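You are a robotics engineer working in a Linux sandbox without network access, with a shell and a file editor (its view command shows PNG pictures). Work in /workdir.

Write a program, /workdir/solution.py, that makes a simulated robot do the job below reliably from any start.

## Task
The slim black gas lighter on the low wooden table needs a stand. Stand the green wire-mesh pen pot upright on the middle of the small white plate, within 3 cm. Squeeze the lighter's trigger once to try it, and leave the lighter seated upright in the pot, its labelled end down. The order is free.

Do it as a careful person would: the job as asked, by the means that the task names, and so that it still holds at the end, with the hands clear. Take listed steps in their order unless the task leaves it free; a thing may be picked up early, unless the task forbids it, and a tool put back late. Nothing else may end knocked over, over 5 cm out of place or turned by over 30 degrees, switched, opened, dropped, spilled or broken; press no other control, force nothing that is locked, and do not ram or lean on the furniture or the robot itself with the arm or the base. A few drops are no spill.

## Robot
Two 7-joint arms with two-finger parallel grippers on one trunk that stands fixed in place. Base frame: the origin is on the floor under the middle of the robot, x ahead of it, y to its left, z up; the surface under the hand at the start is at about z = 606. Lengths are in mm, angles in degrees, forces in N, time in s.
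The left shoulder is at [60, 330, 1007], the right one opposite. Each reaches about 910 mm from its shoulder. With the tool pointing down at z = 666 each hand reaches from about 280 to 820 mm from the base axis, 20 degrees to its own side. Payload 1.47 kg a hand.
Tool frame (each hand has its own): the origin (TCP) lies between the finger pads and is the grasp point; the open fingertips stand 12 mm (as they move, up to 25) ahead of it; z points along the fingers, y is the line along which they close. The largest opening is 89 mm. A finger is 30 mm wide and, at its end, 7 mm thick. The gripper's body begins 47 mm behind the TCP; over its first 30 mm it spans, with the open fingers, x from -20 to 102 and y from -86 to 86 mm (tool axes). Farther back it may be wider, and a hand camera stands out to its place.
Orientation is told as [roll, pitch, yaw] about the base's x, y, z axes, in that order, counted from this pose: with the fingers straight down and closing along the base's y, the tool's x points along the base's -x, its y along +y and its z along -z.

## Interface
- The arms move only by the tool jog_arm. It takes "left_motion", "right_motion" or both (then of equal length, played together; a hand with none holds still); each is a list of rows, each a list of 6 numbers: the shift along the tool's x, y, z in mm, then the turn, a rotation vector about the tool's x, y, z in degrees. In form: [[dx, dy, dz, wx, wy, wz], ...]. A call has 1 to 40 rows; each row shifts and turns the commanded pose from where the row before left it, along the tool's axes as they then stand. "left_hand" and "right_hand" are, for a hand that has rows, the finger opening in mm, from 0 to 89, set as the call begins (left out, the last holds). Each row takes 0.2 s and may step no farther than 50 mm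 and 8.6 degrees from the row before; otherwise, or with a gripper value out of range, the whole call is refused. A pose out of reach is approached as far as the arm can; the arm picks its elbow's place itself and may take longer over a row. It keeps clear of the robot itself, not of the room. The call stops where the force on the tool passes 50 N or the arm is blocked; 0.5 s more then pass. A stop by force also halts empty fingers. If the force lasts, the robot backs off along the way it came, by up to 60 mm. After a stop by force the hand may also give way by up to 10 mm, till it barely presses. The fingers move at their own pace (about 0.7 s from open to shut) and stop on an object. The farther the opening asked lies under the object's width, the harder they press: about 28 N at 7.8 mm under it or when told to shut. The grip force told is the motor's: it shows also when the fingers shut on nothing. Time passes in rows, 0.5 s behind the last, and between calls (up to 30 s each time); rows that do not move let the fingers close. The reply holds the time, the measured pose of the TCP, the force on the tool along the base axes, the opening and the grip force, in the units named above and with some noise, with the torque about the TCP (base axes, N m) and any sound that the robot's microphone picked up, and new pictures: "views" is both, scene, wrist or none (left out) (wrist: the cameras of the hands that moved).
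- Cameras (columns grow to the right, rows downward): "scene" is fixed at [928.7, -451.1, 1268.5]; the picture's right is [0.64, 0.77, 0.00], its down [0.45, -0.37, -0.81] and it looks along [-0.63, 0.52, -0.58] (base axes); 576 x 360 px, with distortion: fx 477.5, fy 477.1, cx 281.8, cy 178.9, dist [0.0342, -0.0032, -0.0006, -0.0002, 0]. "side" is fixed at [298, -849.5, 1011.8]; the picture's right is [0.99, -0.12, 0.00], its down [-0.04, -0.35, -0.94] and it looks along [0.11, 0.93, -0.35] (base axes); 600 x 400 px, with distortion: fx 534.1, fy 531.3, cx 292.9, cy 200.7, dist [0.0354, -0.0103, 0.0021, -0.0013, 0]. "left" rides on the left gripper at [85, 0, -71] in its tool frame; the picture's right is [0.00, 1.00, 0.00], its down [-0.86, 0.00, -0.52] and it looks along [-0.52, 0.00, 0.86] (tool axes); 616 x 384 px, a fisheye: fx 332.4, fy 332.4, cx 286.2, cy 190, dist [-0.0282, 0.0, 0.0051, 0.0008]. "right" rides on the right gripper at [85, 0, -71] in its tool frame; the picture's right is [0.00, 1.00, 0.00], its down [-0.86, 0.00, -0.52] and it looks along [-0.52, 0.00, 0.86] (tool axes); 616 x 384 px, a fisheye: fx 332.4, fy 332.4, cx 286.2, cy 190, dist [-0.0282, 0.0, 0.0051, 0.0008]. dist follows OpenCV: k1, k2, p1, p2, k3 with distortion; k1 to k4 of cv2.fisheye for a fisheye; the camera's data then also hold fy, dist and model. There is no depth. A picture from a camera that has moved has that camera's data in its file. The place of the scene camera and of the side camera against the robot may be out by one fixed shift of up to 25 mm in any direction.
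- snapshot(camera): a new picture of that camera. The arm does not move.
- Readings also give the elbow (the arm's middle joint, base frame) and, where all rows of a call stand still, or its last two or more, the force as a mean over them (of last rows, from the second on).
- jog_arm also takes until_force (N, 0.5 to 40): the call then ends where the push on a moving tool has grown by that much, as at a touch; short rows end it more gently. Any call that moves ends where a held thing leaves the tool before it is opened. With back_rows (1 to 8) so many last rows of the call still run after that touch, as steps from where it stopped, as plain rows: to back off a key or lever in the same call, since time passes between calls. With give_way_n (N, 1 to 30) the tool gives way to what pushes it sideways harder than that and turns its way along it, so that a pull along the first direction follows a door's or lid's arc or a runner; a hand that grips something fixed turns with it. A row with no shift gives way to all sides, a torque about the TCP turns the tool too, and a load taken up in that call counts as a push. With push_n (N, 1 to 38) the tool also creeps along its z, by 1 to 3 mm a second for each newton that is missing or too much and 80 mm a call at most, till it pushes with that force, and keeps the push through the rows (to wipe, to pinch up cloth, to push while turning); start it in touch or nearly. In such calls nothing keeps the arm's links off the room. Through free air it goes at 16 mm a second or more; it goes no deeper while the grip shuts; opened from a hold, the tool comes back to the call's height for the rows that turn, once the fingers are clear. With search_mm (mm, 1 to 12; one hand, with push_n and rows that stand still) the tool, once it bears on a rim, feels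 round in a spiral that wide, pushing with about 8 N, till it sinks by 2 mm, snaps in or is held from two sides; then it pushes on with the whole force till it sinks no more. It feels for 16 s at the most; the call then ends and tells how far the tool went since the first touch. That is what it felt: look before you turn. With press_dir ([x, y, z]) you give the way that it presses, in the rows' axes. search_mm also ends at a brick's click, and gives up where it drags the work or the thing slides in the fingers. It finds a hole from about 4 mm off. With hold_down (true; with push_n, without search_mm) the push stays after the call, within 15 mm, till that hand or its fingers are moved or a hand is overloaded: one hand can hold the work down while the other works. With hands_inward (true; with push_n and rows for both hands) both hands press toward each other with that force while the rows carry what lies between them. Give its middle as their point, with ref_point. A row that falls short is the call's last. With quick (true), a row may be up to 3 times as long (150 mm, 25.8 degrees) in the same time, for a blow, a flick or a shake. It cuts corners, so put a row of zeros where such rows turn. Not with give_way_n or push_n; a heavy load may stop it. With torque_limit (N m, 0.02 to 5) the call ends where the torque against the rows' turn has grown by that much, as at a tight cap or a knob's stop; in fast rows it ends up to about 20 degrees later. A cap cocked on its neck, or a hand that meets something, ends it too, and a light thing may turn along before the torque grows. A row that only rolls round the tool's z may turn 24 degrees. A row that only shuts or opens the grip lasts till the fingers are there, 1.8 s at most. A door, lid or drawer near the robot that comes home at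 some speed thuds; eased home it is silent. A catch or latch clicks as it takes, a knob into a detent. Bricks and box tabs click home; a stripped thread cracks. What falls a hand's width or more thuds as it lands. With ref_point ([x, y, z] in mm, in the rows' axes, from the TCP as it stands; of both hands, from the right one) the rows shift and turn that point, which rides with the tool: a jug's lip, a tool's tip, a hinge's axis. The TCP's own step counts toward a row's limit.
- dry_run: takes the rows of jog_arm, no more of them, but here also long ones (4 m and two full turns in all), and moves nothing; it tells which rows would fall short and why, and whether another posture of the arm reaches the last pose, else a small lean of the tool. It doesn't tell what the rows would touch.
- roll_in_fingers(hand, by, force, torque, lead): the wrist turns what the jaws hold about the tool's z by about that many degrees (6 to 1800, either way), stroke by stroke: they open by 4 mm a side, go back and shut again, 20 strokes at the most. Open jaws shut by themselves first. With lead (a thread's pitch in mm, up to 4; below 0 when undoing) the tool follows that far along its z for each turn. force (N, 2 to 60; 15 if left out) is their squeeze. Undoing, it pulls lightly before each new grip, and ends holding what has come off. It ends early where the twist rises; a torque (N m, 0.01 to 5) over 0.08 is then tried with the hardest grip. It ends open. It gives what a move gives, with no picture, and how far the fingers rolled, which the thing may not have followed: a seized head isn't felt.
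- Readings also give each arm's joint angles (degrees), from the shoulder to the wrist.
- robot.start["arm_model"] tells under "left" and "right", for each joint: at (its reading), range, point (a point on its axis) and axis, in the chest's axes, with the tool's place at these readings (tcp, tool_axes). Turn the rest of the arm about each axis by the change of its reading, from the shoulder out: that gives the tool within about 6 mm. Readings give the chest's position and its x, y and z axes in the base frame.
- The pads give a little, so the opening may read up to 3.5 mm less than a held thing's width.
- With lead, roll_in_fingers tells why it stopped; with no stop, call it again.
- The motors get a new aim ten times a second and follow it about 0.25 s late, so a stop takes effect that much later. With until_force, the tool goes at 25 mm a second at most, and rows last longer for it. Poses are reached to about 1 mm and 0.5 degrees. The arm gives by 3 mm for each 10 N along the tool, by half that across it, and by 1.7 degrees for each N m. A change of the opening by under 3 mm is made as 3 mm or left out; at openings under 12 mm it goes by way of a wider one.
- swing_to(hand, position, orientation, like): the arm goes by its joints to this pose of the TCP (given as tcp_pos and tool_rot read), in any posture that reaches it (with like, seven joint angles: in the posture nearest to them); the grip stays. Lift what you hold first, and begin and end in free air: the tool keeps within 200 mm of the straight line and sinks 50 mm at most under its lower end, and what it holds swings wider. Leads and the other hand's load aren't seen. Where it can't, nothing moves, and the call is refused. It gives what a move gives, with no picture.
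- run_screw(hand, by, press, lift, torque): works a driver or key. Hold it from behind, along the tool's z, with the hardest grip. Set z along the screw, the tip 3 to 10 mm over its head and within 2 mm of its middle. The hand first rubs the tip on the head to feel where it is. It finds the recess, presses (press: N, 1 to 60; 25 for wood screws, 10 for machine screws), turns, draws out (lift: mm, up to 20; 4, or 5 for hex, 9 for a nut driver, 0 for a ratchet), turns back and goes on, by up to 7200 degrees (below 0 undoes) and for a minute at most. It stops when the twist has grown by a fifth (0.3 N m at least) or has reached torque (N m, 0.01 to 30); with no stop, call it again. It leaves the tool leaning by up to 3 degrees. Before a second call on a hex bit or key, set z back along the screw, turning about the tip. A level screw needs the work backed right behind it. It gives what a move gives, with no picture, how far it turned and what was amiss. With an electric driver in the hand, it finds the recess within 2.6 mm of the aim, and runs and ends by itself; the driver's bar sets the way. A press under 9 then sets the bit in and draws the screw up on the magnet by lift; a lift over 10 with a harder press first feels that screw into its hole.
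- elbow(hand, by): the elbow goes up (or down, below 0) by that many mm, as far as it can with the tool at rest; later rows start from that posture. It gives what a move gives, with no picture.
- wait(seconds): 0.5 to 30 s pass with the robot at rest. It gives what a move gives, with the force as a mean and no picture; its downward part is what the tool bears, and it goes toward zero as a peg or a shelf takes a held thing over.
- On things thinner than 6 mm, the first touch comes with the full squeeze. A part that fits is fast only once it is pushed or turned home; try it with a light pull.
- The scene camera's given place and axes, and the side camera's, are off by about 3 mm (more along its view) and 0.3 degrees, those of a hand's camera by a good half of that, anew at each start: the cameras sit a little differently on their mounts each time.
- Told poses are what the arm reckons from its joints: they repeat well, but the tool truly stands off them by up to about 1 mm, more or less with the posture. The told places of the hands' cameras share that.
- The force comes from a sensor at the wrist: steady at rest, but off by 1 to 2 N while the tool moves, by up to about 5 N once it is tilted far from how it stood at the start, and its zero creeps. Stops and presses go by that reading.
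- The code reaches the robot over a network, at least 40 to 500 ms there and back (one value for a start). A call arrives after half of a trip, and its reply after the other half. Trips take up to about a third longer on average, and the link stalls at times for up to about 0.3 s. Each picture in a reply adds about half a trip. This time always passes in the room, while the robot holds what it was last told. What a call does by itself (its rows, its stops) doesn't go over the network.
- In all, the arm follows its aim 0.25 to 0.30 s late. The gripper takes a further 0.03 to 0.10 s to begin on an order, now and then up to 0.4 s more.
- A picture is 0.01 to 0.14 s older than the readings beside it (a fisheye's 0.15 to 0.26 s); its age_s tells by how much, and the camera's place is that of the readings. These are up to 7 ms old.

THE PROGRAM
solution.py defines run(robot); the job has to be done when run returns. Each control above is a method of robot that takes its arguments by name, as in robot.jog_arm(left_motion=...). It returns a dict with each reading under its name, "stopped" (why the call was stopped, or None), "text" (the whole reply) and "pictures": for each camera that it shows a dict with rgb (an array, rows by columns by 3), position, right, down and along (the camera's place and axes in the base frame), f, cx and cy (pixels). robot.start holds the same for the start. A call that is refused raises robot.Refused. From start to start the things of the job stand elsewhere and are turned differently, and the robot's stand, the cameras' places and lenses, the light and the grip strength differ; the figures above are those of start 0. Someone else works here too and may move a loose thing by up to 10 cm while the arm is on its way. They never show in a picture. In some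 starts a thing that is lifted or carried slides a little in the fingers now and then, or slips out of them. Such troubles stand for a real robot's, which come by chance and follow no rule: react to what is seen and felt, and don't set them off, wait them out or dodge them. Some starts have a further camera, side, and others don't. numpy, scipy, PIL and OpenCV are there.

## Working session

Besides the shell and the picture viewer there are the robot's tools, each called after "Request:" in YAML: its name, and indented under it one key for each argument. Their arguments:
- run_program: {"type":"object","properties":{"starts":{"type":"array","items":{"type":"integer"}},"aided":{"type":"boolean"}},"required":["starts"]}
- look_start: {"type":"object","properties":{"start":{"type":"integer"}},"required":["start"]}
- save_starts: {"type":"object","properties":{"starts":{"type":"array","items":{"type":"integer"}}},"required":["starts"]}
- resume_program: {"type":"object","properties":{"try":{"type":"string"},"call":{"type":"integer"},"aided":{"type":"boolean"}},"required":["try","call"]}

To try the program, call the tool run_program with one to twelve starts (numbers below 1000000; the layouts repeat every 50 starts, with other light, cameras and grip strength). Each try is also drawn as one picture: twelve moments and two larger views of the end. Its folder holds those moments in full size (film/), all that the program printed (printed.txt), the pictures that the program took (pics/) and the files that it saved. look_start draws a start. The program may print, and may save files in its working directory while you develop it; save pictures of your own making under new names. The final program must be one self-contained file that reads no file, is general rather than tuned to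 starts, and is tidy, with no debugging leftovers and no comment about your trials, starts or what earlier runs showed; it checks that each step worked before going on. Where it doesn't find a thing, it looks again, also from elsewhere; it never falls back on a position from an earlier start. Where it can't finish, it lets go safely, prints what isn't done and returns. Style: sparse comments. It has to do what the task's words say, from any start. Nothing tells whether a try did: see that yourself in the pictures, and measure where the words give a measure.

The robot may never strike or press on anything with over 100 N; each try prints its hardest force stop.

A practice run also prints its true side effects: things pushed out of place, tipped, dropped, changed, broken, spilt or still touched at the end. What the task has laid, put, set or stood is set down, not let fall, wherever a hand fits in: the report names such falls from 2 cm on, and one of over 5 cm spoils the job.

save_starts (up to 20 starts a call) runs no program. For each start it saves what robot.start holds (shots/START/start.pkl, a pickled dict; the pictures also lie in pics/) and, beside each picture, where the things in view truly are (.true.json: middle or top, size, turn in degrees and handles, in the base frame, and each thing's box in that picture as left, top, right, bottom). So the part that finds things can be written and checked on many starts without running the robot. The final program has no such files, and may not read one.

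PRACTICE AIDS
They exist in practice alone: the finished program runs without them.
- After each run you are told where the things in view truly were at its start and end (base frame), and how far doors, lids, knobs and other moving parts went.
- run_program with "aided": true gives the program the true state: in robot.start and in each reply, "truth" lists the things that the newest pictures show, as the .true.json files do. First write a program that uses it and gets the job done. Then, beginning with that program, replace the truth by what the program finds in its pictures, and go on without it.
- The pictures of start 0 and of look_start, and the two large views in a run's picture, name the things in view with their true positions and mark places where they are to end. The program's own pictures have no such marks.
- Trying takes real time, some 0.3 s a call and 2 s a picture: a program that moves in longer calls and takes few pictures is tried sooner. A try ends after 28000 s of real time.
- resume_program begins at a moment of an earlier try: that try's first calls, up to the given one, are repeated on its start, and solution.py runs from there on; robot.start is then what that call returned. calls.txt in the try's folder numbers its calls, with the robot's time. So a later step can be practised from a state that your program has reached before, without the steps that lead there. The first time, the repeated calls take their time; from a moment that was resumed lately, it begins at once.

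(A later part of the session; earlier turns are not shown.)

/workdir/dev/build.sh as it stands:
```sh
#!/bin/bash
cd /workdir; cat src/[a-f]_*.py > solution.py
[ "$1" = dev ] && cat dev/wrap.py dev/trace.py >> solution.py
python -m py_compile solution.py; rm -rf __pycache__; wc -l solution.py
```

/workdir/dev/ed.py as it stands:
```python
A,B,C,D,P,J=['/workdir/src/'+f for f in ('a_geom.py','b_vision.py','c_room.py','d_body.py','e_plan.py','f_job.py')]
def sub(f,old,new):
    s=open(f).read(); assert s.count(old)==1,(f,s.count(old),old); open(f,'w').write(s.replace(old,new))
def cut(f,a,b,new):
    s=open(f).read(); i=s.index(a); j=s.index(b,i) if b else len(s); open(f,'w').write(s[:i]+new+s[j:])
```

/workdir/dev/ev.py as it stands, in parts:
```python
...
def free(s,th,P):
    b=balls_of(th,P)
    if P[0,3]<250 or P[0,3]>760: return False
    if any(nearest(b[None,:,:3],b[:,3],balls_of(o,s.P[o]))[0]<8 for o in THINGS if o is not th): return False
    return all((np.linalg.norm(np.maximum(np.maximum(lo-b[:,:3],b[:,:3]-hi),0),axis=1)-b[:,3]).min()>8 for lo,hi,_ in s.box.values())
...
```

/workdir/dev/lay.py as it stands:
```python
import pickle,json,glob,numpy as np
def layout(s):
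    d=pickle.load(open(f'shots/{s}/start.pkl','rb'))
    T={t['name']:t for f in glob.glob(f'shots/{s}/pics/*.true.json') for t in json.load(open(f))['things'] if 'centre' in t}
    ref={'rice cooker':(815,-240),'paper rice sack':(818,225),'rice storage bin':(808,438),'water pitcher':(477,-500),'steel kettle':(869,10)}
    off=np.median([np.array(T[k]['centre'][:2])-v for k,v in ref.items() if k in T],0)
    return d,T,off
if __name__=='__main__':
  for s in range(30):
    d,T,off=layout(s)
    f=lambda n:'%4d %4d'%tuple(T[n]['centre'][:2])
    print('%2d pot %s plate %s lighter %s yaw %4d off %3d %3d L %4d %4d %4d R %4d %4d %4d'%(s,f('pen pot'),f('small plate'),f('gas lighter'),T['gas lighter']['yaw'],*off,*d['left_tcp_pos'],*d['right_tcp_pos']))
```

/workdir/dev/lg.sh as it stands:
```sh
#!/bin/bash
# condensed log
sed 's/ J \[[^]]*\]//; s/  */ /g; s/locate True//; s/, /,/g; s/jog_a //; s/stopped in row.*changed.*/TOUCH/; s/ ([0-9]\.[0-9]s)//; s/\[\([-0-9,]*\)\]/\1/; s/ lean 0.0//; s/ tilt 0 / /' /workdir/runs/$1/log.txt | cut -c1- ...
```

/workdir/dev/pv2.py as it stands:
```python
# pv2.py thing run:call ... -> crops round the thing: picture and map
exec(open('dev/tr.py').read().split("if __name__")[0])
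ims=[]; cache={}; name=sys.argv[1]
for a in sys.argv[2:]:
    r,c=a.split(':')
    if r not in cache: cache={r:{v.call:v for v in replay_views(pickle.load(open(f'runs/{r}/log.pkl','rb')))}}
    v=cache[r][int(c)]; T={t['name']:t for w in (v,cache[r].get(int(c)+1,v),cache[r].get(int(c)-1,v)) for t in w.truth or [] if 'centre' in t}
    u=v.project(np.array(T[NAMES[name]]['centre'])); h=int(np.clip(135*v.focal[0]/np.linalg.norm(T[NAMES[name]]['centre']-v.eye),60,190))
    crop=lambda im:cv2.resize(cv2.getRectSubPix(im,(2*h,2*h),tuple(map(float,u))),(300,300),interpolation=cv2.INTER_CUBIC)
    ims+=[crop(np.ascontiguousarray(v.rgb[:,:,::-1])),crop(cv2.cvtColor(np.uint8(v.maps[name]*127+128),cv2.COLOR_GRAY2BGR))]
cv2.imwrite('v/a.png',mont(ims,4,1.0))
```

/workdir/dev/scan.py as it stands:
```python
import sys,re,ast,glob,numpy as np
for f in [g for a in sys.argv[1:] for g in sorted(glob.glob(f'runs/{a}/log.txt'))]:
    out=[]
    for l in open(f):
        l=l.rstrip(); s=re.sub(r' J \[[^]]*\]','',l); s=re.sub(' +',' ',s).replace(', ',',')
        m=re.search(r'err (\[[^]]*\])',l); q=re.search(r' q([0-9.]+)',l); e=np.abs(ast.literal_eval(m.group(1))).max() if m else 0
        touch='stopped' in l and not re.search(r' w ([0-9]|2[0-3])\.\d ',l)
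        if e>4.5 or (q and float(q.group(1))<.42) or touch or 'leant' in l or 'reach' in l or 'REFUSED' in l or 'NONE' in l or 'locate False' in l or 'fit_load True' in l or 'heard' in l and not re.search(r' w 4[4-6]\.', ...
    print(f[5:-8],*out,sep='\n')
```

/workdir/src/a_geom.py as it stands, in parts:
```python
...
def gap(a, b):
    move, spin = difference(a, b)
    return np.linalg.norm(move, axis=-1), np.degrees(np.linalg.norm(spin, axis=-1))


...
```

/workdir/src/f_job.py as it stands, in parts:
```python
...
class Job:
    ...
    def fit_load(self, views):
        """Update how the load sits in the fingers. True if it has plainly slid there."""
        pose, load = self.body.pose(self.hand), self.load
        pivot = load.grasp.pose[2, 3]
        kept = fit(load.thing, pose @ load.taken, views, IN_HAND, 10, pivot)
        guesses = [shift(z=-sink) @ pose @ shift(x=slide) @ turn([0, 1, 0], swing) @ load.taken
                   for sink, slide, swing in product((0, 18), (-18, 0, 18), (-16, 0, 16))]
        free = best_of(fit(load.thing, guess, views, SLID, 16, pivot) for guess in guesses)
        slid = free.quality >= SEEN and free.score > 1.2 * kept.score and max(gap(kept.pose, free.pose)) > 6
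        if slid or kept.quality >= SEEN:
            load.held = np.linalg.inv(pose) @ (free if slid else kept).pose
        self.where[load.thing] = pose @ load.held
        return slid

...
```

```bash
cd /workdir && python - <<'E'
exec(open('dev/ed.py').read())
sub(J,"max(gap(kept.pose, free.pose)) > 6","max(gap(kept.pose, free.pose)) > 3.5")
E
dev/build.sh dev; (python dev/fake.py $(seq 50 2 78) > /tmp/a.txt 2>&1 & python dev/fake.py $(seq 51 2 79) > /tmp/b.txt 2>&1; wait); sort -n /tmp/a.txt /tmp/b.txt | cut -c1-170
```

```text
1333 solution.py
50 pR15/4 lL30/9 lR52/3 | err 0 1 clicks 1 t129 cpu15 jm9  bin 13@0/b4 beaker 8@0/b17 wall 9@0/b22 OK 
51 pR15/8 lL15/4 lL52/3 | err 0 1 clicks 1 t113 cpu14 jm18  OK 
52 pR0/1 lL30/4 lL52/3 | err 1 1 clicks 1 t119 cpu16 jm6  OK 
53 pL0/1 lL60/26 lL62/3 | err 0 1 clicks 1 t127 cpu15 jm9  bin 15@59/b1 OK 
54 pR0/3 lL0/1 lL52/3 | err 0 1 clicks 1 t114 cpu15 jm16  OK 
55 pR15/3 lL30/10 lL62/3 | err 0 2 clicks 1 t125 cpu15 jm11  OK 
56 pR0/3 lL0/3 lL52/3 | err 0 1 clicks 1 t119 cpu14 jm10  OK 
57 pL0/1 lL30/6 lL62/3 | err 0 1 clicks 1 t129 cpu15 jm9  OK 
58 pR0/4 lL15/2 lL52/3 | err 0 1 clicks 1 t118 cpu15 jm15  OK 
59 pL0/1 lL0/2 lL52/3 | err 0 0 clicks 1 t118 cpu16 jm13  OK 
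60 pR15/4 lL30/16 lL62/3 | err 0 1 clicks 1 t131 cpu15 jm10  bin 16@76/b0 wall 12@0/b23 OK 
61 pR0/1 lL15/2 lL52/3 | err 1 0 clicks 1 t118 cpu16 jm11  wall -1@0/b23 OK 
62 pR0/1 lL15/18 lR52/3 | err 0 1 clicks 1 t113 cpu15 jm17  OK 
63 pL0/1 lL0/3 lL52/3 | err 0 1 clicks 1 t121 cpu15 jm11  wall 19@0/b23 OK 
64 pR0/1 lL45/14 lL52/3 | err 0 3 clicks 1 t121 cpu15 jm9  bin 8@59/b4 OK 
65 pL0/3 lL15/4 lL52/3 | err 0 1 clicks 1 t116 cpu15 jm9  arm 11@None OK 
66 pR0/1 lL15/2 lL52/3 | err 0 1 clicks 1 t129 cpu16 jm12  wall 4@0/b22 OK 
67 pR0/1 lL0/1 lL52/3 | err 0 1 clicks 1 t114 cpu15 jm4  bin 11@0/b13 wall 5@0/b22 OK 
68 pL0/1 lL60/19 lR62/3 | err 0 2 clicks 1 t128 cpu15 jm10  OK 
69 pR0/3 lL15/5 lL52/3 | err 1 2 clicks 1 t129 cpu14 jm13  OK 
70 pL0/1 lL15/3 lL62/3 | err 0 1 clicks 1 t121 cpu16 jm13  wall 18@0/b23 OK 
71 pR15/4 lR0/2 lR52/3 | err 0 0 clicks 1 t132 cpu19 jm9  OK 
72 pR15/4 lL15/2 lL52/3 | err 0 0 clicks 1 t131 cpu15 jm13  OK 
73 pR0/1 lL15/4 lL52/3 | err 0 1 clicks 1 t126 cpu15 jm7  bin -9@0/b4 OK 
74 pR0/20 lL30/5 lL52/4 | err 0 1 clicks 1 t129 cpu14 jm9  pitcher 12@39/b48 OK 
75 pR15/6 lL0/3 lL62/3 | err 0 1 clicks 1 t126 cpu15 jm7  OK 
76 pL0/1 lL0/2 lL52/3 | err 0 0 clicks 1 t120 cpu17 jm13  wall -3@0/b23 OK 
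77 pR0/1 lL45/22 lL0/1 lL52/3 | err 1 0 clicks 1 t162 cpu22 jm5  bin 2@57/b1 OK 
78 pR0/3 lL30/16 lR0/2 lR44/7 | err 0 0 clicks 1 t154 cpu21 jm1 lJ7@0 OK 
79 pR15/5 lL15/2 lL62/3 | err 0 1 clicks 1 t130 cpu16 jm9  OK 
```

Request:
run_program:
  starts: [35,36,37,38,39]
  aided: true

```text
start 35: the program ran to its end; ended at 144 s after 79 calls; force stops 0; side effects: none; picture: runs/020_start35/film.png
truly, at the start (base frame, mm): pen pot middle [410.0, -260.0, 655.0], turned 99.0 degrees; small plate middle [490.0, 154.0, 616.0], turned 166.0 degrees; gas lighter middle [625.0, 216.0, 714.0], turned -132.0 degrees; gas lighter trigger middle [606.0, 234.0, 731.0], slid to -0.0 (shut 0.0, open 2.0); pen pot top [410.0, -260.0, 610.0], turned 99.0 degrees; rice cooker stop key middle [704.0, -229.0, 768.0], slid to -0.0 (shut 0.0, open 2.0); rice cooker menu key middle [663.0, -290.0, 756.0], slid to -0.0 (shut 0.0, open 2.0); large measuring beaker middle [672.0, 390.0, 1108.0], turned 0.0 degrees; rice cooker cook key middle [704.0, -351.0, 768.0], slid to -0.0 (shut 0.0, open 2.0); rice cooker lid release button middle [784.0, -290.0, 790.0], slid to -0.0 (shut 0.0, open 2.0); brown rice bag middle [715.0, 388.0, 719.0], turned 0.0 degrees; rice bin lid middle [808.0, 388.0, 999.0], turned 0.0 degrees; paper rice sack middle [818.0, 175.0, 815.0], turned -12.0 degrees; kettle lid middle [850.0, -35.0, 797.0], turned 0.0 degrees; rice storage bin middle [808.0, 388.0, 798.0], turned 0.0 degrees; rice cooker lid middle [863.0, -290.0, 766.0], turned to 1.1 degrees (shut 0.0, open 85.0)
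truly, at the end (base frame, mm): pen pot middle [490.0, 154.0, 664.0], turned 67.0 degrees; small plate middle [490.0, 154.0, 616.0], turned 166.0 degrees; gas lighter middle [492.0, 153.0, 726.0], turned -150.0 degrees; gas lighter trigger middle [479.0, 176.0, 744.0], slid to -0.0 (shut 0.0, open 2.0); pen pot top [490.0, 154.0, 619.0], turned 67.0 degrees; water pitcher lid middle [450.0, -550.0, 832.0], turned to -0.0 degrees (shut 0.0, open 100.0); sticky note middle [277.0, 482.0, 1213.0], turned 0.0 degrees; large measuring beaker middle [672.0, 390.0, 1108.0], turned 0.0 degrees; water pitcher middle [477.0, -550.0, 719.0], turned 0.0 degrees; rice cooker menu key middle [663.0, -290.0, 756.0], slid to -0.0 (shut 0.0, open 2.0); brown rice bag middle [715.0, 388.0, 719.0], turned 0.0 degrees; rice bin lid middle [808.0, 388.0, 999.0], turned 0.0 degrees; rice cooker cook key middle [704.0, -351.0, 768.0], slid to -0.0 (shut 0.0, open 2.0); clipboard middle [220.0, 483.0, 1338.0], turned 0.0 degrees; rice cooker stop key middle [704.0, -229.0, 768.0], slid to -0.0 (shut 0.0, open 2.0)
truly, parts that move: gas lighter trigger slides from 0 (shut) to 2 (open) mm: -0 at the start, -0 to 1.8 on the way, -0 at the end; rice cooker stop key slides from 0 (shut) to 2 (open) mm: -0 at the start, -0 to -0 on the way, -0 at the end; rice cooker menu key slides from 0 (shut) to 2 (open) mm: -0 at the start, -0 to -0 on the way, -0 at the end; rice cooker cook key slides from 0 (shut) to 2 (open) mm: -0 at the start, -0 to -0 on the way, -0 at the end; rice cooker lid release button slides from 0 (shut) to 2 (open) mm: -0 at the start, -0 to -0 on the way, -0 at the end; rice cooker lid turns from 0 (shut) to 85 (open) degrees: 1.1 at the start, 1.1 to 1.1 on the way, 1.1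 at the end; water pitcher lid turns from 0 (shut) to 100 (open) degrees: -0 at the start, -0 to -0 on the way, -0 at the end
The job is done.
cpu 16 s, 80 calls

start 36: the program ran to its end; ended at 209 s after 110 calls; force stops 0; side effects: none; picture: runs/020_start36/film.png
truly, at the start (base frame, mm): pen pot middle [590.0, -309.0, 655.0], turned 154.0 degrees; small plate middle [366.0, 47.0, 616.0], turned 94.0 degrees; gas lighter middle [730.0, 142.0, 714.0], turned -139.0 degrees; gas lighter trigger middle [713.0, 162.0, 731.0], slid to -0.0 (shut 0.0, open 2.0); pen pot top [590.0, -309.0, 610.0], turned 154.0 degrees; rice cooker menu key middle [713.0, -240.0, 756.0], slid to -0.0 (shut 0.0, open 2.0); water pitcher lid middle [500.0, -500.0, 832.0], turned to -0.0 degrees (shut 0.0, open 100.0); rice cooker cook key middle [754.0, -301.0, 768.0], slid to -0.0 (shut 0.0, open 2.0); paper rice sack middle [868.0, 225.0, 815.0], turned -12.0 degrees; rice cooker stop key middle [754.0, -179.0, 768.0], slid to -0.0 (shut 0.0, open 2.0); kettle lid middle [900.0, 15.0, 797.0], turned 0.0 degrees; rice cooker lid release button middle [834.0, -240.0, 790.0], slid to -0.0 (shut 0.0, open 2.0); water pitcher middle [527.0, -500.0, 719.0], turned 0.0 degrees; brown rice bag middle [765.0, 438.0, 719.0], turned 0.0 degrees; steel kettle middle [919.0, 10.0, 723.0], turned 165.0 degrees; rice storage bin middle [858.0, 438.0, 798.0], turned 0.0 degrees
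truly, at the end (base frame, mm): pen pot middle [365.0, 46.0, 664.0], turned -146.0 degrees; small plate middle [365.0, 46.0, 616.0], turned 94.0 degrees; gas lighter middle [362.0, 44.0, 726.0], turned 150.0 degrees; gas lighter trigger middle [375.0, 66.0, 744.0], slid to -0.0 (shut 0.0, open 2.0); pen pot top [366.0, 46.0, 619.0], turned -146.0 degrees; water pitcher lid middle [500.0, -500.0, 832.0], turned to -0.0 degrees (shut 0.0, open 100.0); water pitcher middle [527.0, -500.0, 719.0], turned 0.0 degrees; large measuring beaker middle [722.0, 440.0, 1108.0], turned 0.0 degrees
truly, parts that move: gas lighter trigger slides from 0 (shut) to 2 (open) mm: -0 at the start, -0 to 1.8 on the way, -0 at the end; rice cooker menu key slides from 0 (shut) to 2 (open) mm: -0 at the start, -0 to -0 on the way, -0 at the end; water pitcher lid turns from 0 (shut) to 100 (open) degrees: -0 at the start, -0 to -0 on the way, -0 at the end; rice cooker cook key slides from 0 (shut) to 2 (open) mm: -0 at the start, -0 to -0 on the way, -0 at the end; rice cooker stop key slides from 0 (shut) to 2 (open) mm: -0 at the start, -0 to -0 on the way, -0 at the end; rice cooker lid release button slides from 0 (shut) to 2 (open) mm: -0 at the start, -0 to -0 on the way, -0 at the end; rice cooker lid turns from 0 (shut) to 85 (open) degrees: 1.1 at the start, 1.1 to 1.1 on the way, 1.1 at the end
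Looking again: the lighter has slid in the fingers.
The job is done.
cpu 26 s, 111 calls

start 37: the program ran to its end; ended at 166 s after 87 calls; force stops 0; side effects: none; picture: runs/020_start37/film.png
truly, at the start (base frame, mm): pen pot middle [313.0, -291.0, 655.0], turned 135.0 degrees; small plate middle [373.0, -18.0, 616.0], turned 137.0 degrees; gas lighter middle [546.0, 105.0, 714.0], turned -6.0 degrees; gas lighter trigger middle [544.0, 80.0, 731.0], slid to -0.0 (shut 0.0, open 2.0); pen pot top [313.0, -291.0, 610.0], turned 135.0 degrees; water pitcher lid middle [450.0, -500.0, 832.0], turned to -0.0 degrees (shut 0.0, open 100.0); rice cooker menu key middle [663.0, -240.0, 756.0], slid to -0.0 (shut 0.0, open 2.0); rice cooker cook key middle [704.0, -301.0, 768.0], slid to -0.0 (shut 0.0, open 2.0); water pitcher middle [477.0, -500.0, 719.0], turned 0.0 degrees; rice cooker stop key middle [704.0, -179.0, 768.0], slid to -0.0 (shut 0.0, open 2.0); rice cooker lid release button middle [784.0, -240.0, 790.0], slid to -0.0 (shut 0.0, open 2.0); kettle lid middle [850.0, 15.0, 797.0], turned 0.0 degrees; paper rice sack middle [818.0, 225.0, 815.0], turned -12.0 degrees; rice cooker middle [815.0, -240.0, 693.0], turned -90.0 degrees; rice cooker lid middle [863.0, -240.0, 766.0], turned to 1.1 degrees (shut 0.0, open 85.0); large measuring beaker middle [672.0, 440.0, 1108.0], turned 0.0 degrees
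truly, at the end (base frame, mm): pen pot middle [373.0, -18.0, 664.0], turned 122.0 degrees; small plate middle [373.0, -18.0, 616.0], turned 137.0 degrees; gas lighter middle [372.0, -17.0, 726.0], turned 0.0 degrees; gas lighter trigger middle [372.0, -43.0, 743.0], slid to -0.0 (shut 0.0, open 2.0); pen pot top [374.0, -18.0, 619.0], turned 122.0 degrees; water pitcher lid middle [450.0, -500.0, 832.0], turned to -0.0 degrees (shut 0.0, open 100.0); water pitcher middle [477.0, -500.0, 719.0], turned 0.0 degrees; rice cooker menu key middle [663.0, -240.0, 756.0], slid to -0.0 (shut 0.0, open 2.0); brown rice bag middle [715.0, 438.0, 719.0], turned 0.0 degrees; rice bin lid middle [808.0, 438.0, 999.0], turned 0.0 degrees
truly, parts that move: gas lighter trigger slides from 0 (shut) to 2 (open) mm: -0 at the start, -0 to 1.8 on the way, -0 at the end; water pitcher lid turns from 0 (shut) to 100 (open) degrees: -0 at the start, -0 to -0 on the way, -0 at the end; rice cooker menu key slides from 0 (shut) to 2 (open) mm: -0 at the start, -0 to -0 on the way, -0 at the end; rice cooker cook key slides from 0 (shut) to 2 (open) mm: -0 at the start, -0 to -0 on the way, -0 at the end; rice cooker stop key slides from 0 (shut) to 2 (open) mm: -0 at the start, -0 to -0 on the way, -0 at the end; rice cooker lid release button slides from 0 (shut) to 2 (open) mm: -0 at the start, -0 to -0 on the way, -0 at the end; rice cooker lid turns from 0 (shut) to 85 (open) degrees: 1.1 at the start, 1.1 to 1.1 on the way, 1.1 at the end
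The job is done.
cpu 17 s, 88 calls

start 38: the program ran to its end; ended at 294 s after 143 calls; force stops 0; side effects: none; picture: runs/020_start38/film.png
truly, at the start (base frame, mm): pen pot middle [555.0, -157.0, 655.0], turned 18.0 degrees; small plate middle [418.0, -227.0, 616.0], turned -98.0 degrees; gas lighter middle [588.0, 128.0, 714.0], turned -115.0 degrees; gas lighter trigger middle [565.0, 139.0, 731.0], slid to -0.0 (shut 0.0, open 2.0); pen pot top [555.0, -157.0, 610.0], turned 18.0 degrees; water pitcher lid middle [450.0, -500.0, 832.0], turned to -0.0 degrees (shut 0.0, open 100.0); paper rice sack middle [818.0, 225.0, 815.0], turned -12.0 degrees; rice cooker menu key middle [663.0, -240.0, 756.0], slid to -0.0 (shut 0.0, open 2.0); water pitcher middle [477.0, -500.0, 719.0], turned 0.0 degrees; kettle lid middle [850.0, 15.0, 797.0], turned 0.0 degrees; rice bin lid middle [808.0, 438.0, 999.0], turned 0.0 degrees; rice cooker stop key middle [704.0, -179.0, 768.0], slid to -0.0 (shut 0.0, open 2.0); brown rice bag middle [715.0, 438.0, 719.0], turned 0.0 degrees; rice cooker cook key middle [704.0, -301.0, 768.0], slid to -0.0 (shut 0.0, open 2.0); rice storage bin middle [808.0, 438.0, 798.0], turned 0.0 degrees; steel kettle middle [869.0, 10.0, 723.0], turned 165.0 degrees
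truly, at the end (base frame, mm): pen pot middle [418.0, -227.0, 664.0], turned 14.0 degrees; small plate middle [418.0, -227.0, 616.0], turned -98.0 degrees; gas lighter middle [417.0, -232.0, 726.0], turned 121.0 degrees; gas lighter trigger middle [439.0, -218.0, 743.0], slid to -0.0 (shut 0.0, open 2.0); pen pot top [417.0, -227.0, 619.0], turned 14.0 degrees; water pitcher lid middle [450.0, -500.0, 832.0], turned to -0.0 degrees (shut 0.0, open 100.0); large measuring beaker middle [672.0, 440.0, 1108.0], turned 0.0 degrees; rice cooker menu key middle [663.0, -240.0, 756.0], slid to -0.0 (shut 0.0, open 2.0); water pitcher middle [477.0, -500.0, 719.0], turned 0.0 degrees; rice cooker cook key middle [704.0, -301.0, 768.0], slid to -0.0 (shut 0.0, open 2.0); rice cooker stop key middle [704.0, -179.0, 768.0], slid to -0.0 (shut 0.0, open 2.0); brown rice bag middle [715.0, 438.0, 719.0], turned 0.0 degrees; rice bin lid middle [808.0, 438.0, 999.0], turned 0.0 degrees; rice cooker lid release button middle [784.0, -240.0, 790.0], slid to -0.0 (shut 0.0, open 2.0); clipboard middle [220.0, 533.0, 1338.0], turned 0.0 degrees
truly, parts that move: gas lighter trigger slides from 0 (shut) to 2 (open) mm: -0 at the start, -0 to 1.8 on the way, -0 at the end; water pitcher lid turns from 0 (shut) to 100 (open) degrees: -0 at the start, -0 to -0 on the way, -0 at the end; rice cooker menu key slides from 0 (shut) to 2 (open) mm: -0 at the start, -0 to -0 on the way, -0 at the end; rice cooker stop key slides from 0 (shut) to 2 (open) mm: -0 at the start, -0 to -0 on the way, -0 at the end; rice cooker cook key slides from 0 (shut) to 2 (open) mm: -0 at the start, -0 to -0 on the way, -0 at the end; rice cooker lid release button slides from 0 (shut) to 2 (open) mm: -0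 at the start, -0 to -0 on the way, -0 at the end; rice cooker lid turns from 0 (shut) to 85 (open) degrees: 1.1 at the start, 1.1 to 1.1 on the way, 1.1 at the end
Looking again: the lighter has slid in the fingers.
Looking again: the lighter has slid in the fingers.
The job is done.
cpu 54 s, 144 calls

start 39: the program ran to its end; ended at 260 s after 133 calls; force stops 0; side effects: none; picture: runs/020_start39/film.png
truly, at the start (base frame, mm): pen pot middle [462.0, -234.0, 655.0], turned 22.0 degrees; small plate middle [570.0, 15.0, 616.0], turned 89.0 degrees; gas lighter middle [543.0, 168.0, 714.0], turned -3.0 degrees; gas lighter trigger middle [542.0, 143.0, 731.0], slid to -0.0 (shut 0.0, open 2.0); pen pot top [462.0, -234.0, 610.0], turned 22.0 degrees; water pitcher lid middle [450.0, -450.0, 832.0], turned to -0.0 degrees (shut 0.0, open 100.0); rice cooker cook key middle [704.0, -251.0, 768.0], slid to -0.0 (shut 0.0, open 2.0); rice cooker menu key middle [663.0, -190.0, 756.0], slid to -0.0 (shut 0.0, open 2.0); water pitcher middle [477.0, -450.0, 719.0], turned 0.0 degrees; paper rice sack middle [818.0, 275.0, 815.0], turned -12.0 degrees; rice cooker stop key middle [704.0, -129.0, 768.0], slid to -0.0 (shut 0.0, open 2.0); rice cooker lid release button middle [784.0, -190.0, 790.0], slid to -0.0 (shut 0.0, open 2.0); brown rice bag middle [715.0, 488.0, 719.0], turned 0.0 degrees; rice storage bin middle [808.0, 488.0, 798.0], turned 0.0 degrees; rice bin lid middle [808.0, 488.0, 999.0], turned 0.0 degrees; rice cooker middle [815.0, -190.0, 693.0], turned -90.0 degrees
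truly, at the end (base frame, mm): pen pot middle [570.0, 16.0, 664.0], turned 82.0 degrees; small plate middle [570.0, 15.0, 616.0], turned 89.0 degrees; gas lighter middle [570.0, 19.0, 726.0], turned -1.0 degrees; gas lighter trigger middle [569.0, -7.0, 743.0], slid to -0.0 (shut 0.0, open 2.0); pen pot top [570.0, 17.0, 619.0], turned 82.0 degrees; water pitcher lid middle [450.0, -450.0, 832.0], turned to -0.0 degrees (shut 0.0, open 100.0); water pitcher middle [477.0, -450.0, 719.0], turned 0.0 degrees; large measuring beaker middle [672.0, 490.0, 1108.0], turned 0.0 degrees; rice cooker menu key middle [663.0, -190.0, 756.0], slid to -0.0 (shut 0.0, open 2.0); rice cooker cook key middle [704.0, -251.0, 768.0], slid to -0.0 (shut 0.0, open 2.0); rice cooker stop key middle [704.0, -129.0, 768.0], slid to -0.0 (shut 0.0, open 2.0); brown rice bag middle [715.0, 488.0, 719.0], turned 0.0 degrees; rice cooker lid release button middle [784.0, -190.0, 790.0], slid to -0.0 (shut 0.0, open 2.0); rice bin lid middle [808.0, 488.0, 999.0], turned 0.0 degrees
truly, parts that move: gas lighter trigger slides from 0 (shut) to 2 (open) mm: -0 at the start, -0 to 1.8 on the way, -0 at the end; water pitcher lid turns from 0 (shut) to 100 (open) degrees: -0 at the start, -0 to -0 on the way, -0 at the end; rice cooker cook key slides from 0 (shut) to 2 (open) mm: -0 at the start, -0 to -0 on the way, -0 at the end; rice cooker menu key slides from 0 (shut) to 2 (open) mm: -0 at the start, -0 to -0 on the way, -0 at the end; rice cooker stop key slides from 0 (shut) to 2 (open) mm: -0 at the start, -0 to -0 on the way, -0 at the end; rice cooker lid release button slides from 0 (shut) to 2 (open) mm: -0 at the start, -0 to -0 on the way, -0 at the end; rice cooker lid turns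 from 0 (shut) to 85 (open) degrees: 1.1 at the start, 1.1 to 1.1 on the way, 1.1 at the end
Looking again: the lighter has slid in the fingers.
Looking again: the lighter has slid in the fingers.
The job is done.
cpu 26 s, 134 calls
```

```bash
cd /workdir && python dev/scan.py '020_*' | sed 's/ (.*s)$//; s/best //; s/ n19//'; grep -c swing runs/020_*/log.txt
```

```text
020_start35
020_start36
 locate False none q0.20 n78
 fit_load False2 lighter at [481,73,721] lean 1.7 | err [3.0,5.9,5.5] tilt 4 dyaw -0 q0.83 slid [14.5 1.7]
Looking again: the lighter has slid in the fingers.
 fit_load False2 lighter at [481,73,721] lean 1.7 | err [2.9,5.8,5.6] tilt 4 dyaw -0 q0.84 slid [14.3 1.7]
 fit_load False2 lighter at [479,63,740] lean 0.6 | err [1.8,2.8,4.7] tilt 0 dyaw -1 q0.82 slid [5.9 1.2]
 fit_load True2 lighter at [361,40,858] lean 7.1 | err [-0.6,-1.3,6.2] tilt 1 dyaw 0 q0.74 slid [8.7 7.2]
020_start37
 fit_load True2 pot at [337,-135,701] lean 4.3 | err [-2.1,-1.9,0.3] tilt 5 q0.75 slid [5.9 4.7]
 fit_load True3 pot at [337,-135,701] lean 4.6 | err [-2.4,-1.6,0.1] tilt 5 q0.69 slid [6. 5.]
 fit_load False2 lighter at [471,54,726] lean 0.2 | err [1.7,3.1,-7.8] tilt 0 dyaw 2 q0.66 slid [7.7 2.1]
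 fit_load False2 lighter at [374,-16,850] lean 0.2 | err [0.8,2.9,-7.2] tilt 0 dyaw 2 q0.76 slid [7.3 2.1]
 locate True lighter at [371,-23,727] lean 0.5 | err [-1.4,-6.2,1.2] tilt 0 dyaw 0 q0.79 h120 n8
020_start38
 fit_load True2 lighter at [469,-124,716] lean 4.3 | err [0.1,1.3,0.9] tilt 4 dyaw -2 q0.72 slid [19.2 4.6]
 fit_load True3 lighter at [468,-124,716] lean 4.1 | err [-0.2,1.0,1.2] tilt 4 dyaw -2 q0.69 slid [18.9 4.2]
Looking again: the lighter has slid in the fingers.
 fit_load True2 lighter at [478,-128,717] lean 2.1 | err [-0.5,1.3,3.2] tilt 3 dyaw 0 q0.77 slid [17.1 2.2]
 fit_load True3 lighter at [478,-128,716] lean 1.9 | err [-1.1,1.1,2.4] tilt 2 dyaw 0 q0.75 slid [18. 2.2]
 locate True plate at [419,-229,616] lean 0.0 | err [1.0,-1.8,0.0] tilt 0 q0.37 h59 n1
Looking again: the lighter has slid in the fingers.
 fit_load False2 lighter at [481,-128,743] lean 0.1 | err [-1.1,0.9,8.6] tilt 1 dyaw -1 q0.70 slid [9.1 0.8]
 fit_load True2 lighter at [421,-225,855] lean 9.7 | err [10.4,5.1,2.9] tilt 5 dyaw -1 q0.61 slid [23.7 9.8]
 fit_load True3 lighter at [413,-228,855] lean 5.2 | err [2.0,1.8,2.7] tilt 5 dyaw 0 q0.64 slid [8.1 5.3]
 locate True plate at [420,-229,616] lean 0.0 | err [1.9,-1.8,-0.0] tilt 0 q0.39 n1
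 fit_load True2 lighter at [415,-232,914] lean 1.6 | err [1.7,0.2,61.2] tilt 0 dyaw 0 q0.65 slid [55.9 3.7]
 locate True plate at [420,-229,616] lean 0.0 | err [1.9,-1.8,-0.0] tilt 0 q0.33 n1
 locate True lighter at [415,-224,726] lean 3.3 | err [-2.1,8.2,-0.4] tilt 1 dyaw 4 q0.76 h91 n8
 locate True lighter at [413,-223,726] lean 3.5 | err [-3.6,9.1,-0.2] tilt 1 dyaw 2 q0.84 h106 n8
020_start39
 fit_load True2 lighter at [548,137,713] lean 3.9 | err [1.0,-2.2,-1.7] tilt 3 dyaw 0 q0.74 slid [22.1 3.8]
Looking again: the lighter has slid in the fingers.
Looking again: the lighter has slid in the fingers.
 locate True lighter at [549,124,713] lean 0.0 | err [1.0,-5.3,-0.6] tilt 0 dyaw -3 q0.71 h167 n8
 locate True lighter at [570,15,725] lean 0.3 | err [0.2,-5.2,-1.4] tilt 1 dyaw -2 q0.73 h108 n8
 locate True lighter at [570,13,725] lean 0.6 | err [-0.1,-5.6,-1.4] tilt 1 dyaw -2 q0.72 h110 n8
runs/020_start35/log.txt:14
runs/020_start36/log.txt:18
runs/020_start37/log.txt:16
runs/020_start38/log.txt:26
runs/020_start39/log.txt:19
```

```bash
cd /workdir && dev/lg.sh 020_start38 135 | sed -n '/#4[0-9] /,$p' | sed 's/ F \[[^]]*\]//; s/best //; s/ n19//'
```

```text
 #40 t102 r 573,133,920 w 51.7
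 #41 t105 r 573,132,861 w 51.7
  lighter at 585,130,714 | err [-3.4,1.6,-0.2] dyaw -0 q0.80 h185 n8
 #44 t108 r 571,137,862 w 51.7
  lighter at 585,130,714 | err [-3.4,1.8,-0.3] dyaw 0 q0.80 h185 n8
 #47 t112 r 585,130,804 w 51.7
 #48 t114 r 585,130,804 w 21.6
 #49 t121 r 465,-121,824 w 22.0
 fit_load True2 lighter at 469,-124,716 lean 4.3 | err [0.1,1.3,0.9] tilt 4 dyaw -2 q0.72 slid [19.2 4.6]
 #52 t124 swing l 510,160,965 w 88.9
 #54 t126 swing l 399,341,965 w 88.9
 fit_load True3 lighter at 468,-124,716 lean 4.1 | err [-0.2,1.0,1.2] tilt 4 dyaw -2 q0.69 slid [18.9 4.2]
  plate at 419,-229,616 | err [1.2,-2.1,-0.0] q0.51 h82 n1
  pot at 418,-228,664 lean 1.4 | err [0.2,-1.4,-0.2] tilt 1 q0.53 h121 n1
Looking again: the lighter has slid in the fingers.
 fit_load False2 lighter at 468,-124,716 lean 4.1 | err [0.1,0.6,0.9] tilt 4 dyaw -2 q0.71 slid [19.1 4.4]
 #57 t130 r 476,-131,826 w 22.0
 fit_load False2 lighter at 473,-129,717 lean 0.1 | err [-0.6,0.6,0.6] tilt 1 dyaw -2 q0.69 slid [19.9 4.3]
 #60 t133 r 476,-131,828 w 22.0
 #61 t135 r 477,-130,824 w 22.0 TOUCH
 #62 t136 r 476,-130,824 w 22.0 TOUCH
 #63 t138 r 476,-130,824 w 52.4
 #64 t140 r 493,-126,881 w 52.4
 #65 t142 r 493,-125,920 w 52.4
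 #66 t143 r 493,-125,920 w 88.9
 #67 t147 swing r 400,-270,965 w 88.9
  plate at 416,-228,616 | err [-1.9,-1.3,0.1] q0.64 h101 n1
  pot at 417,-226,665 lean 1.5 | err [-0.9,0.7,0.6] tilt 1 q0.72 h161 n1
  lighter at 474,-129,714 lean 0.1 | err [-1.4,-0.4,-0.4] dyaw -2 q0.84 h216 n8
 plan_pick lighter->pot right cost 1.3 tilt 0
 #70 t158 swing r 474,-129,920 w 88.9
 #71 t160 r 474,-129,920 w 51.9
 #72 t164 r 474,-130,860 w 51.9
  lighter at 474,-129,714 | err [-0.8,-0.3,-0.4] dyaw 0 q0.76 h174 n8
 #75 t168 r 475,-129,800 w 51.9
 #76 t170 r 474,-128,800 w 21.6
 #77 t172 r 474,-130,821 w 22.0
 fit_load True2 lighter at 478,-128,717 lean 2.1 | err [-0.5,1.3,3.2] tilt 3 dyaw 0 q0.77 slid [17.1 2.2]
 #80 t175 swing l 510,160,965 w 88.9
 #82 t177 swing l 400,340,965 w 88.9
 fit_load True3 lighter at 478,-128,716 lean 1.9 | err [-1.1,1.1,2.4] tilt 2 dyaw 0 q0.75 slid [18. 2.2]
  plate at 419,-229,616 | err [1.0,-1.8,0.0] q0.37 h59 n1
  pot at 418,-228,664 lean 1.4 | err [-0.1,-0.8,-0.3] tilt 1 q0.48 h98 n1
Looking again: the lighter has slid in the fingers.
 fit_load False2 lighter at 478,-128,717 lean 1.9 | err [-1.2,0.8,2.9] tilt 2 dyaw 0 q0.76 slid [17.4 2.1]
 #85 t180 r 481,-128,821 w 22.0
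 #86 t182 r 481,-128,820 w 22.0 TOUCH
 #87 t183 r 481,-128,820 w 51.7
 #88 t185 r 482,-129,880 w 51.7
 #89 t187 r 483,-128,921 w 51.7
 #90 t188 r 483,-128,921 w 88.4
 #91 t193 swing r 400,-270,965 w 88.4
  plate at 416,-228,616 | err [-1.9,-1.5,0.1] q0.64 h98 n1
  pot at 417,-226,664 lean 1.6 | err [-0.9,0.6,0.4] tilt 1 q0.70 h159 n1
  lighter at 483,-127,714 lean 0.1 | err [-1.2,-0.3,-0.4] dyaw -1 q0.86 h209 n8
 plan_pick lighter->pot right cost 2.3 tilt 30
 #94 t204 swing r 510,-112,920 w 88.4
 #95 t206 r 510,-112,920 w 51.7
 #96 t209 r 509,-113,855 w 51.7
  lighter at 484,-127,714 lean 0.1 | err [-0.3,-0.1,-0.4] dyaw 2 q0.73 h173 n8
 #99 t214 r 484,-127,804 w 51.7
 #100 t215 r 484,-127,804 w 21.6
 #101 t217 r 481,-128,824 w 21.6
 fit_load False2 lighter at 481,-128,743 lean 0.1 | err [-1.1,0.9,8.6] tilt 1 dyaw -1 q0.70 slid [9.1 0.8]
  plate at 420,-229,616 | err [1.9,-1.8,-0.0] q0.45 h74 n1
  pot at 419,-227,664 lean 0.9 | err [1.0,0.0,-0.0] tilt 1 q0.47 h115 n1
 #104 t222 r 414,-228,948 w 21.6
 fit_load True2 lighter at 421,-225,855 lean 9.7 | err [10.4,5.1,2.9] tilt 5 dyaw -1 q0.61 slid [23.7 9.8]
 #107 t225 swing l 510,160,965 w 88.9
 #109 t227 swing l 400,341,965 w 88.9
 fit_load True3 lighter at 413,-228,855 lean 5.2 | err [2.0,1.8,2.7] tilt 5 dyaw 0 q0.64 slid [8.1 5.3]
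  plate at 420,-229,616 | err [1.9,-1.8,-0.0] q0.39 n1
  pot at 417,-229,663 lean 0.4 | err [-1.2,-1.7,-0.8] tilt 1 q0.46 h66 n1
 #110 t229 r 408,-234,949 w 21.6
 fit_load True2 lighter at 415,-232,914 lean 1.6 | err [1.7,0.2,61.2] dyaw 0 q0.65 slid [55.9 3.7]
 #113 t232 swing l 510,160,965 w 88.9
 #115 t235 swing l 400,341,965 w 88.9
 fit_load False3 lighter at 415,-230,857 lean 0.1 | err [1.9,1.9,3.6] dyaw 1 q0.65 slid [7.7 5.3]
  plate at 420,-229,616 | err [1.9,-1.8,-0.0] q0.33 n1
  pot at 419,-227,663 lean 1.9 | err [1.4,-0.4,-1.0] tilt 1 q0.42 h65 n1
 #116 t237 r 410,-233,949 w 21.6
 #117 t243 r 410,-233,830 w 21.6
 #118 t245 r 410,-233,822 w 21.6 TOUCH
 #119 t246 r 410,-233,822 w 21.6 TOUCH
 #120 t248 r 410,-233,822 w 51.9
 #121 t250 r 432,-220,877 w 51.9
 #122 t251 r 432,-220,920 w 51.9
 #123 t253 r 432,-220,920 w 88.9
 #124 t257 swing r 400,-270,965 w 88.9
  plate at 416,-228,616 | err [-2.2,-1.3,0.1] q0.56 h98 n1
  pot at 417,-227,664 lean 1.2 | err [-1.0,0.4,0.1] tilt 1 q0.58 h132 n1
  lighter at 416,-231,728 lean 1.5 | err [-1.3,0.6,1.9] tilt 1 dyaw -2 q0.71 h58 n8
 #127 t263 swing r 398,-176,920 w 88.9
 #128 t264 r 398,-176,920 w 74.8
 #129 t271 r 397,-175,782 w 74.8
  lighter at 415,-224,726 lean 3.3 | err [-2.1,8.2,-0.4] tilt 1 dyaw 4 q0.76 h91 n8
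 #132 t275 r 392,-175,781 w 74.8
  lighter at 413,-223,726 lean 3.5 | err [-3.6,9.1,-0.2] tilt 1 dyaw 2 q0.84 h106 n8
 #135 t279 r 420,-216,750 w 74.8
 #136 t281 r 420,-216,750 w 46.4 heard: click
 #137 t283 r 420,-216,750 w 75.2
 #138 t285 r 392,-173,782 w 75.2
 #139 t287 r 392,-173,920 w 75.2
 #140 t288 r 392,-173,920 w 88.9
 #141 t293 swing r 400,-270,965 w 88.9
  plate at 416,-228,616 | err [-1.9,-1.3,0.1] q0.57 h101 n1
  pot at 417,-227,664 lean 1.2 | err [-0.8,0.4,0.3] tilt 1 q0.57 h129 n1
  lighter at 416,-231,728 lean 1.7 | err [-1.3,0.7,2.1] tilt 1 dyaw -2 q0.68 h55 n8
The job is done.
cpu 54 s,144 calls
```

```bash
cd /workdir && dev/lg.sh 020_start39 135 | sed -n '/#4[0-9] /,/#105 /p' | sed 's/ F \[[^]]*\]//; s/best //; s/ n19//' | grep -v '^  p[lo]'
```

```text
 #40 t85 swing r 399,-270,965 w 88.7
  lighter at 544,165,713 | err [0.5,-3.2,-0.7] dyaw -2 q0.75 h176 n8
 plan_pick lighter->pot left cost 1.2 tilt 0
 #43 t90 swing l 544,164,920 w 88.7
 #44 t92 l 544,165,921 w 52.0
 #45 t96 l 544,165,860 w 52.0
  lighter at 545,168,713 lean 0.1 | err [1.8,-0.4,-0.5] dyaw 1 q0.78 h134 n8
 #48 t99 l 544,168,860 w 52.0
  lighter at 545,167,713 | err [1.6,-1.2,-0.5] dyaw -0 q0.79 h140 n8
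 #51 t104 l 544,166,800 w 52.0
 #52 t106 l 544,166,800 w 21.6
 #53 t108 l 549,135,821 w 21.9
 fit_load True2 lighter at 548,137,713 lean 3.9 | err [1.0,-2.2,-1.7] tilt 3 dyaw 0 q0.74 slid [22.1 3.8]
 #56 t111 swing r 509,-160,965 w 88.7
 #58 t114 swing r 400,-270,966 w 88.7
 fit_load False3 lighter at 548,136,714 lean 2.1 | err [0.7,-1.9,-0.6] tilt 3 dyaw 2 q0.77 slid [20.5 3.4]
Looking again: the lighter has slid in the fingers.
 fit_load False2 lighter at 547,137,713 lean 1.9 | err [0.3,-2.0,-1.6] tilt 3 dyaw 1 q0.74 slid [21.5 2.5]
 #61 t118 l 543,137,826 w 21.9
 #62 t120 l 544,138,821 w 21.9 TOUCH
 #63 t121 l 544,138,821 w 21.9 TOUCH
 #64 t123 l 544,138,821 w 52.4
 #65 t125 l 542,139,881 w 52.4
 #66 t127 l 542,139,920 w 52.4
 #67 t128 l 542,139,920 w 88.7
 #68 t131 swing l 400,340,964 w 88.7
  lighter at 545,137,713 | err [0.7,-4.2,-0.6] dyaw -3 q0.73 h165 n8
 plan_pick lighter->pot left cost 1.5 tilt 15
 #71 t136 swing l 545,121,920 w 88.7
 #72 t138 l 545,121,920 w 52.0
 #73 t142 l 544,122,861 w 52.0
  lighter at 545,138,713 | err [0.5,-3.4,-0.6] dyaw 1 q0.68 h116 n8
 #76 t147 l 545,137,803 w 52.0
 #77 t149 l 545,137,803 w 21.6
 #78 t151 l 546,133,824 w 21.9
 fit_load False2 lighter at 548,131,713 lean 0.5 | err [0.8,0.4,-0.6] tilt 1 dyaw 0 q0.74 slid [21.2 0.7]
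Looking again: the lighter has slid in the fingers.
 fit_load False2 lighter at 548,131,714 lean 0.5 | err [0.8,0.4,-0.5] tilt 1 dyaw 0 q0.74 slid [21.1 0.7]
 #83 t155 l 547,133,828 w 21.9
 #84 t157 l 548,133,824 w 21.9 TOUCH
 #85 t159 l 548,133,824 w 21.9 TOUCH
 #86 t161 l 548,133,824 w 52.4
 #87 t163 l 549,117,882 w 52.4
 #88 t165 l 548,118,920 w 52.4
 #89 t166 l 548,118,920 w 88.7
 #90 t169 swing l 400,340,965 w 88.7
  lighter at 549,124,713 | err [1.0,-5.3,-0.6] dyaw -3 q0.71 h167 n8
 plan_pick lighter->pot left cost 1.5 tilt 0
 #93 t178 swing l 549,124,920 w 88.7
 #94 t180 l 549,124,920 w 52.0
 #95 t183 l 549,124,860 w 52.0
  lighter at 549,125,714 lean 0.1 | err [1.4,-4.4,-0.5] dyaw 1 q0.75 h156 n8
 #98 t188 l 549,125,799 w 52.0
 #99 t190 l 549,125,799 w 21.6
 #100 t192 l 549,125,820 w 21.6
 fit_load False2 lighter at 549,124,736 lean 0.1 | err [0.3,-4.5,0.6] dyaw 1 q0.71 slid [2. 0.9]
 #103 t197 l 569,14,943 w 21.6
 fit_load False2 lighter at 570,14,858 lean 0.4 | err [-0.0,-3.7,0.9] dyaw -0 q0.60 slid [1.7 0.1]
 #106 t200 l 572,20,940 w 21.6
 #107 t206 l 572,20,823 w 21.6
 #108 t209 l 572,19,812 w 21.6 TOUCH
 #109 t211 l 572,19,812 w 21.6 TOUCH
 #110 t213 l 572,19,812 w 51.7
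 #111 t215 l 571,19,872 w 51.7
 #112 t217 l 572,19,920 w 52.0
 #113 t219 l 572,19,920 w 88.7
 #114 t224 swing l 400,340,965 w 88.7
  lighter at 570,15,725 lean 0.3 | err [0.2,-5.2,-1.4] tilt 1 dyaw -2 q0.73 h108 n8
 #117 t229 swing l 519,7,920 w 88.7
 #118 t231 l 519,7,920 w 74.8
 #119 t237 l 520,8,787 w 74.8
  lighter at 571,18,726 lean 2.1 | err [0.8,-2.1,0.2] tilt 1 dyaw 1 q0.66 h85 n8
 #122 t240 l 518,6,787 w 74.8
  lighter at 571,18,727 lean 2.0 | err [1.2,-2.1,0.7] tilt 1 dyaw 1 q0.61 h81 n8
 #125 t245 l 567,8,751 w 74.8
 #126 t247 l 568,8,752 w 45.6 heard: click
 #127 t249 l 568,8,751 w 75.1
 #128 t252 l 520,6,787 w 75.1
 #129 t254 l 520,5,921 w 75.1
 #130 t255 l 520,5,921 w 88.7
 #131 t259 swing l 400,340,965 w 88.7
  lighter at 570,13,725 lean 0.6 | err [-0.1,-5.6,-1.4] tilt 1 dyaw -2 q0.72 h110 n8
The job is done.
cpu 26 s,134 calls
```

```bash
cd /workdir && python dev/pv2.py plate 020_start38:111 020_start38:112 020_start38:125 020_start38:126 020_start38:3 020_start38:4; dev/lg.sh 020_start38 135 | head -22 | grep -v '^ #'; grep -o '([0-9.]*s)' runs/020_start38/log.txt | tr -d '(s)' | sort -n | tail -4;  grep plan_pick runs/020_start38/log.txt
```

```text
  plate at 417,-228,616 | err [-1.1,-1.1,0.1] q0.61 h150 n6
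  pot at 555,-158,655 | err [-0.1,-1.0,0.2] q0.88 h212 n6
  lighter at 587,128,714 | err [-0.8,-0.0,-0.3] dyaw 0 q0.88 h220 n13
  plate at 417,-228,616 | err [-0.9,-1.4,0.2] q0.50 h213 n7
  pot at 555,-158,655 lean 0.1 | err [-0.3,-1.3,0.4] q0.91 h413 n7
  lighter at 587,127,714 | err [-0.5,-0.6,-0.4] dyaw -1 q0.85 h349 n21
  plate at 417,-228,616 | err [-0.9,-1.4,0.4] q0.59 h388 n7
  pot at 555,-158,655 lean 0.1 | err [-0.1,-1.1,0.5] q0.93 h528 n7
  lighter at 587,127,714 | err [-0.7,-0.7,-0.3] dyaw -1 q0.85 h475 n21
 plan_pick pot->plate right cost 1.2 (14.4s)
  pot at 556,-158,655 | err [1.1,-0.7,0.2] q0.79 h120 n1
3.3
6.0
6.0
14.4
  plan_pick pot->plate right cost 1.2 tilt 0 (14.4s)
  plan_pick lighter->pot right cost 2.1 tilt 15 (3.3s)
  plan_pick lighter->pot right cost 1.3 tilt 0 (6.0s)
  plan_pick lighter->pot right cost 2.3 tilt 30 (6.0s)
```

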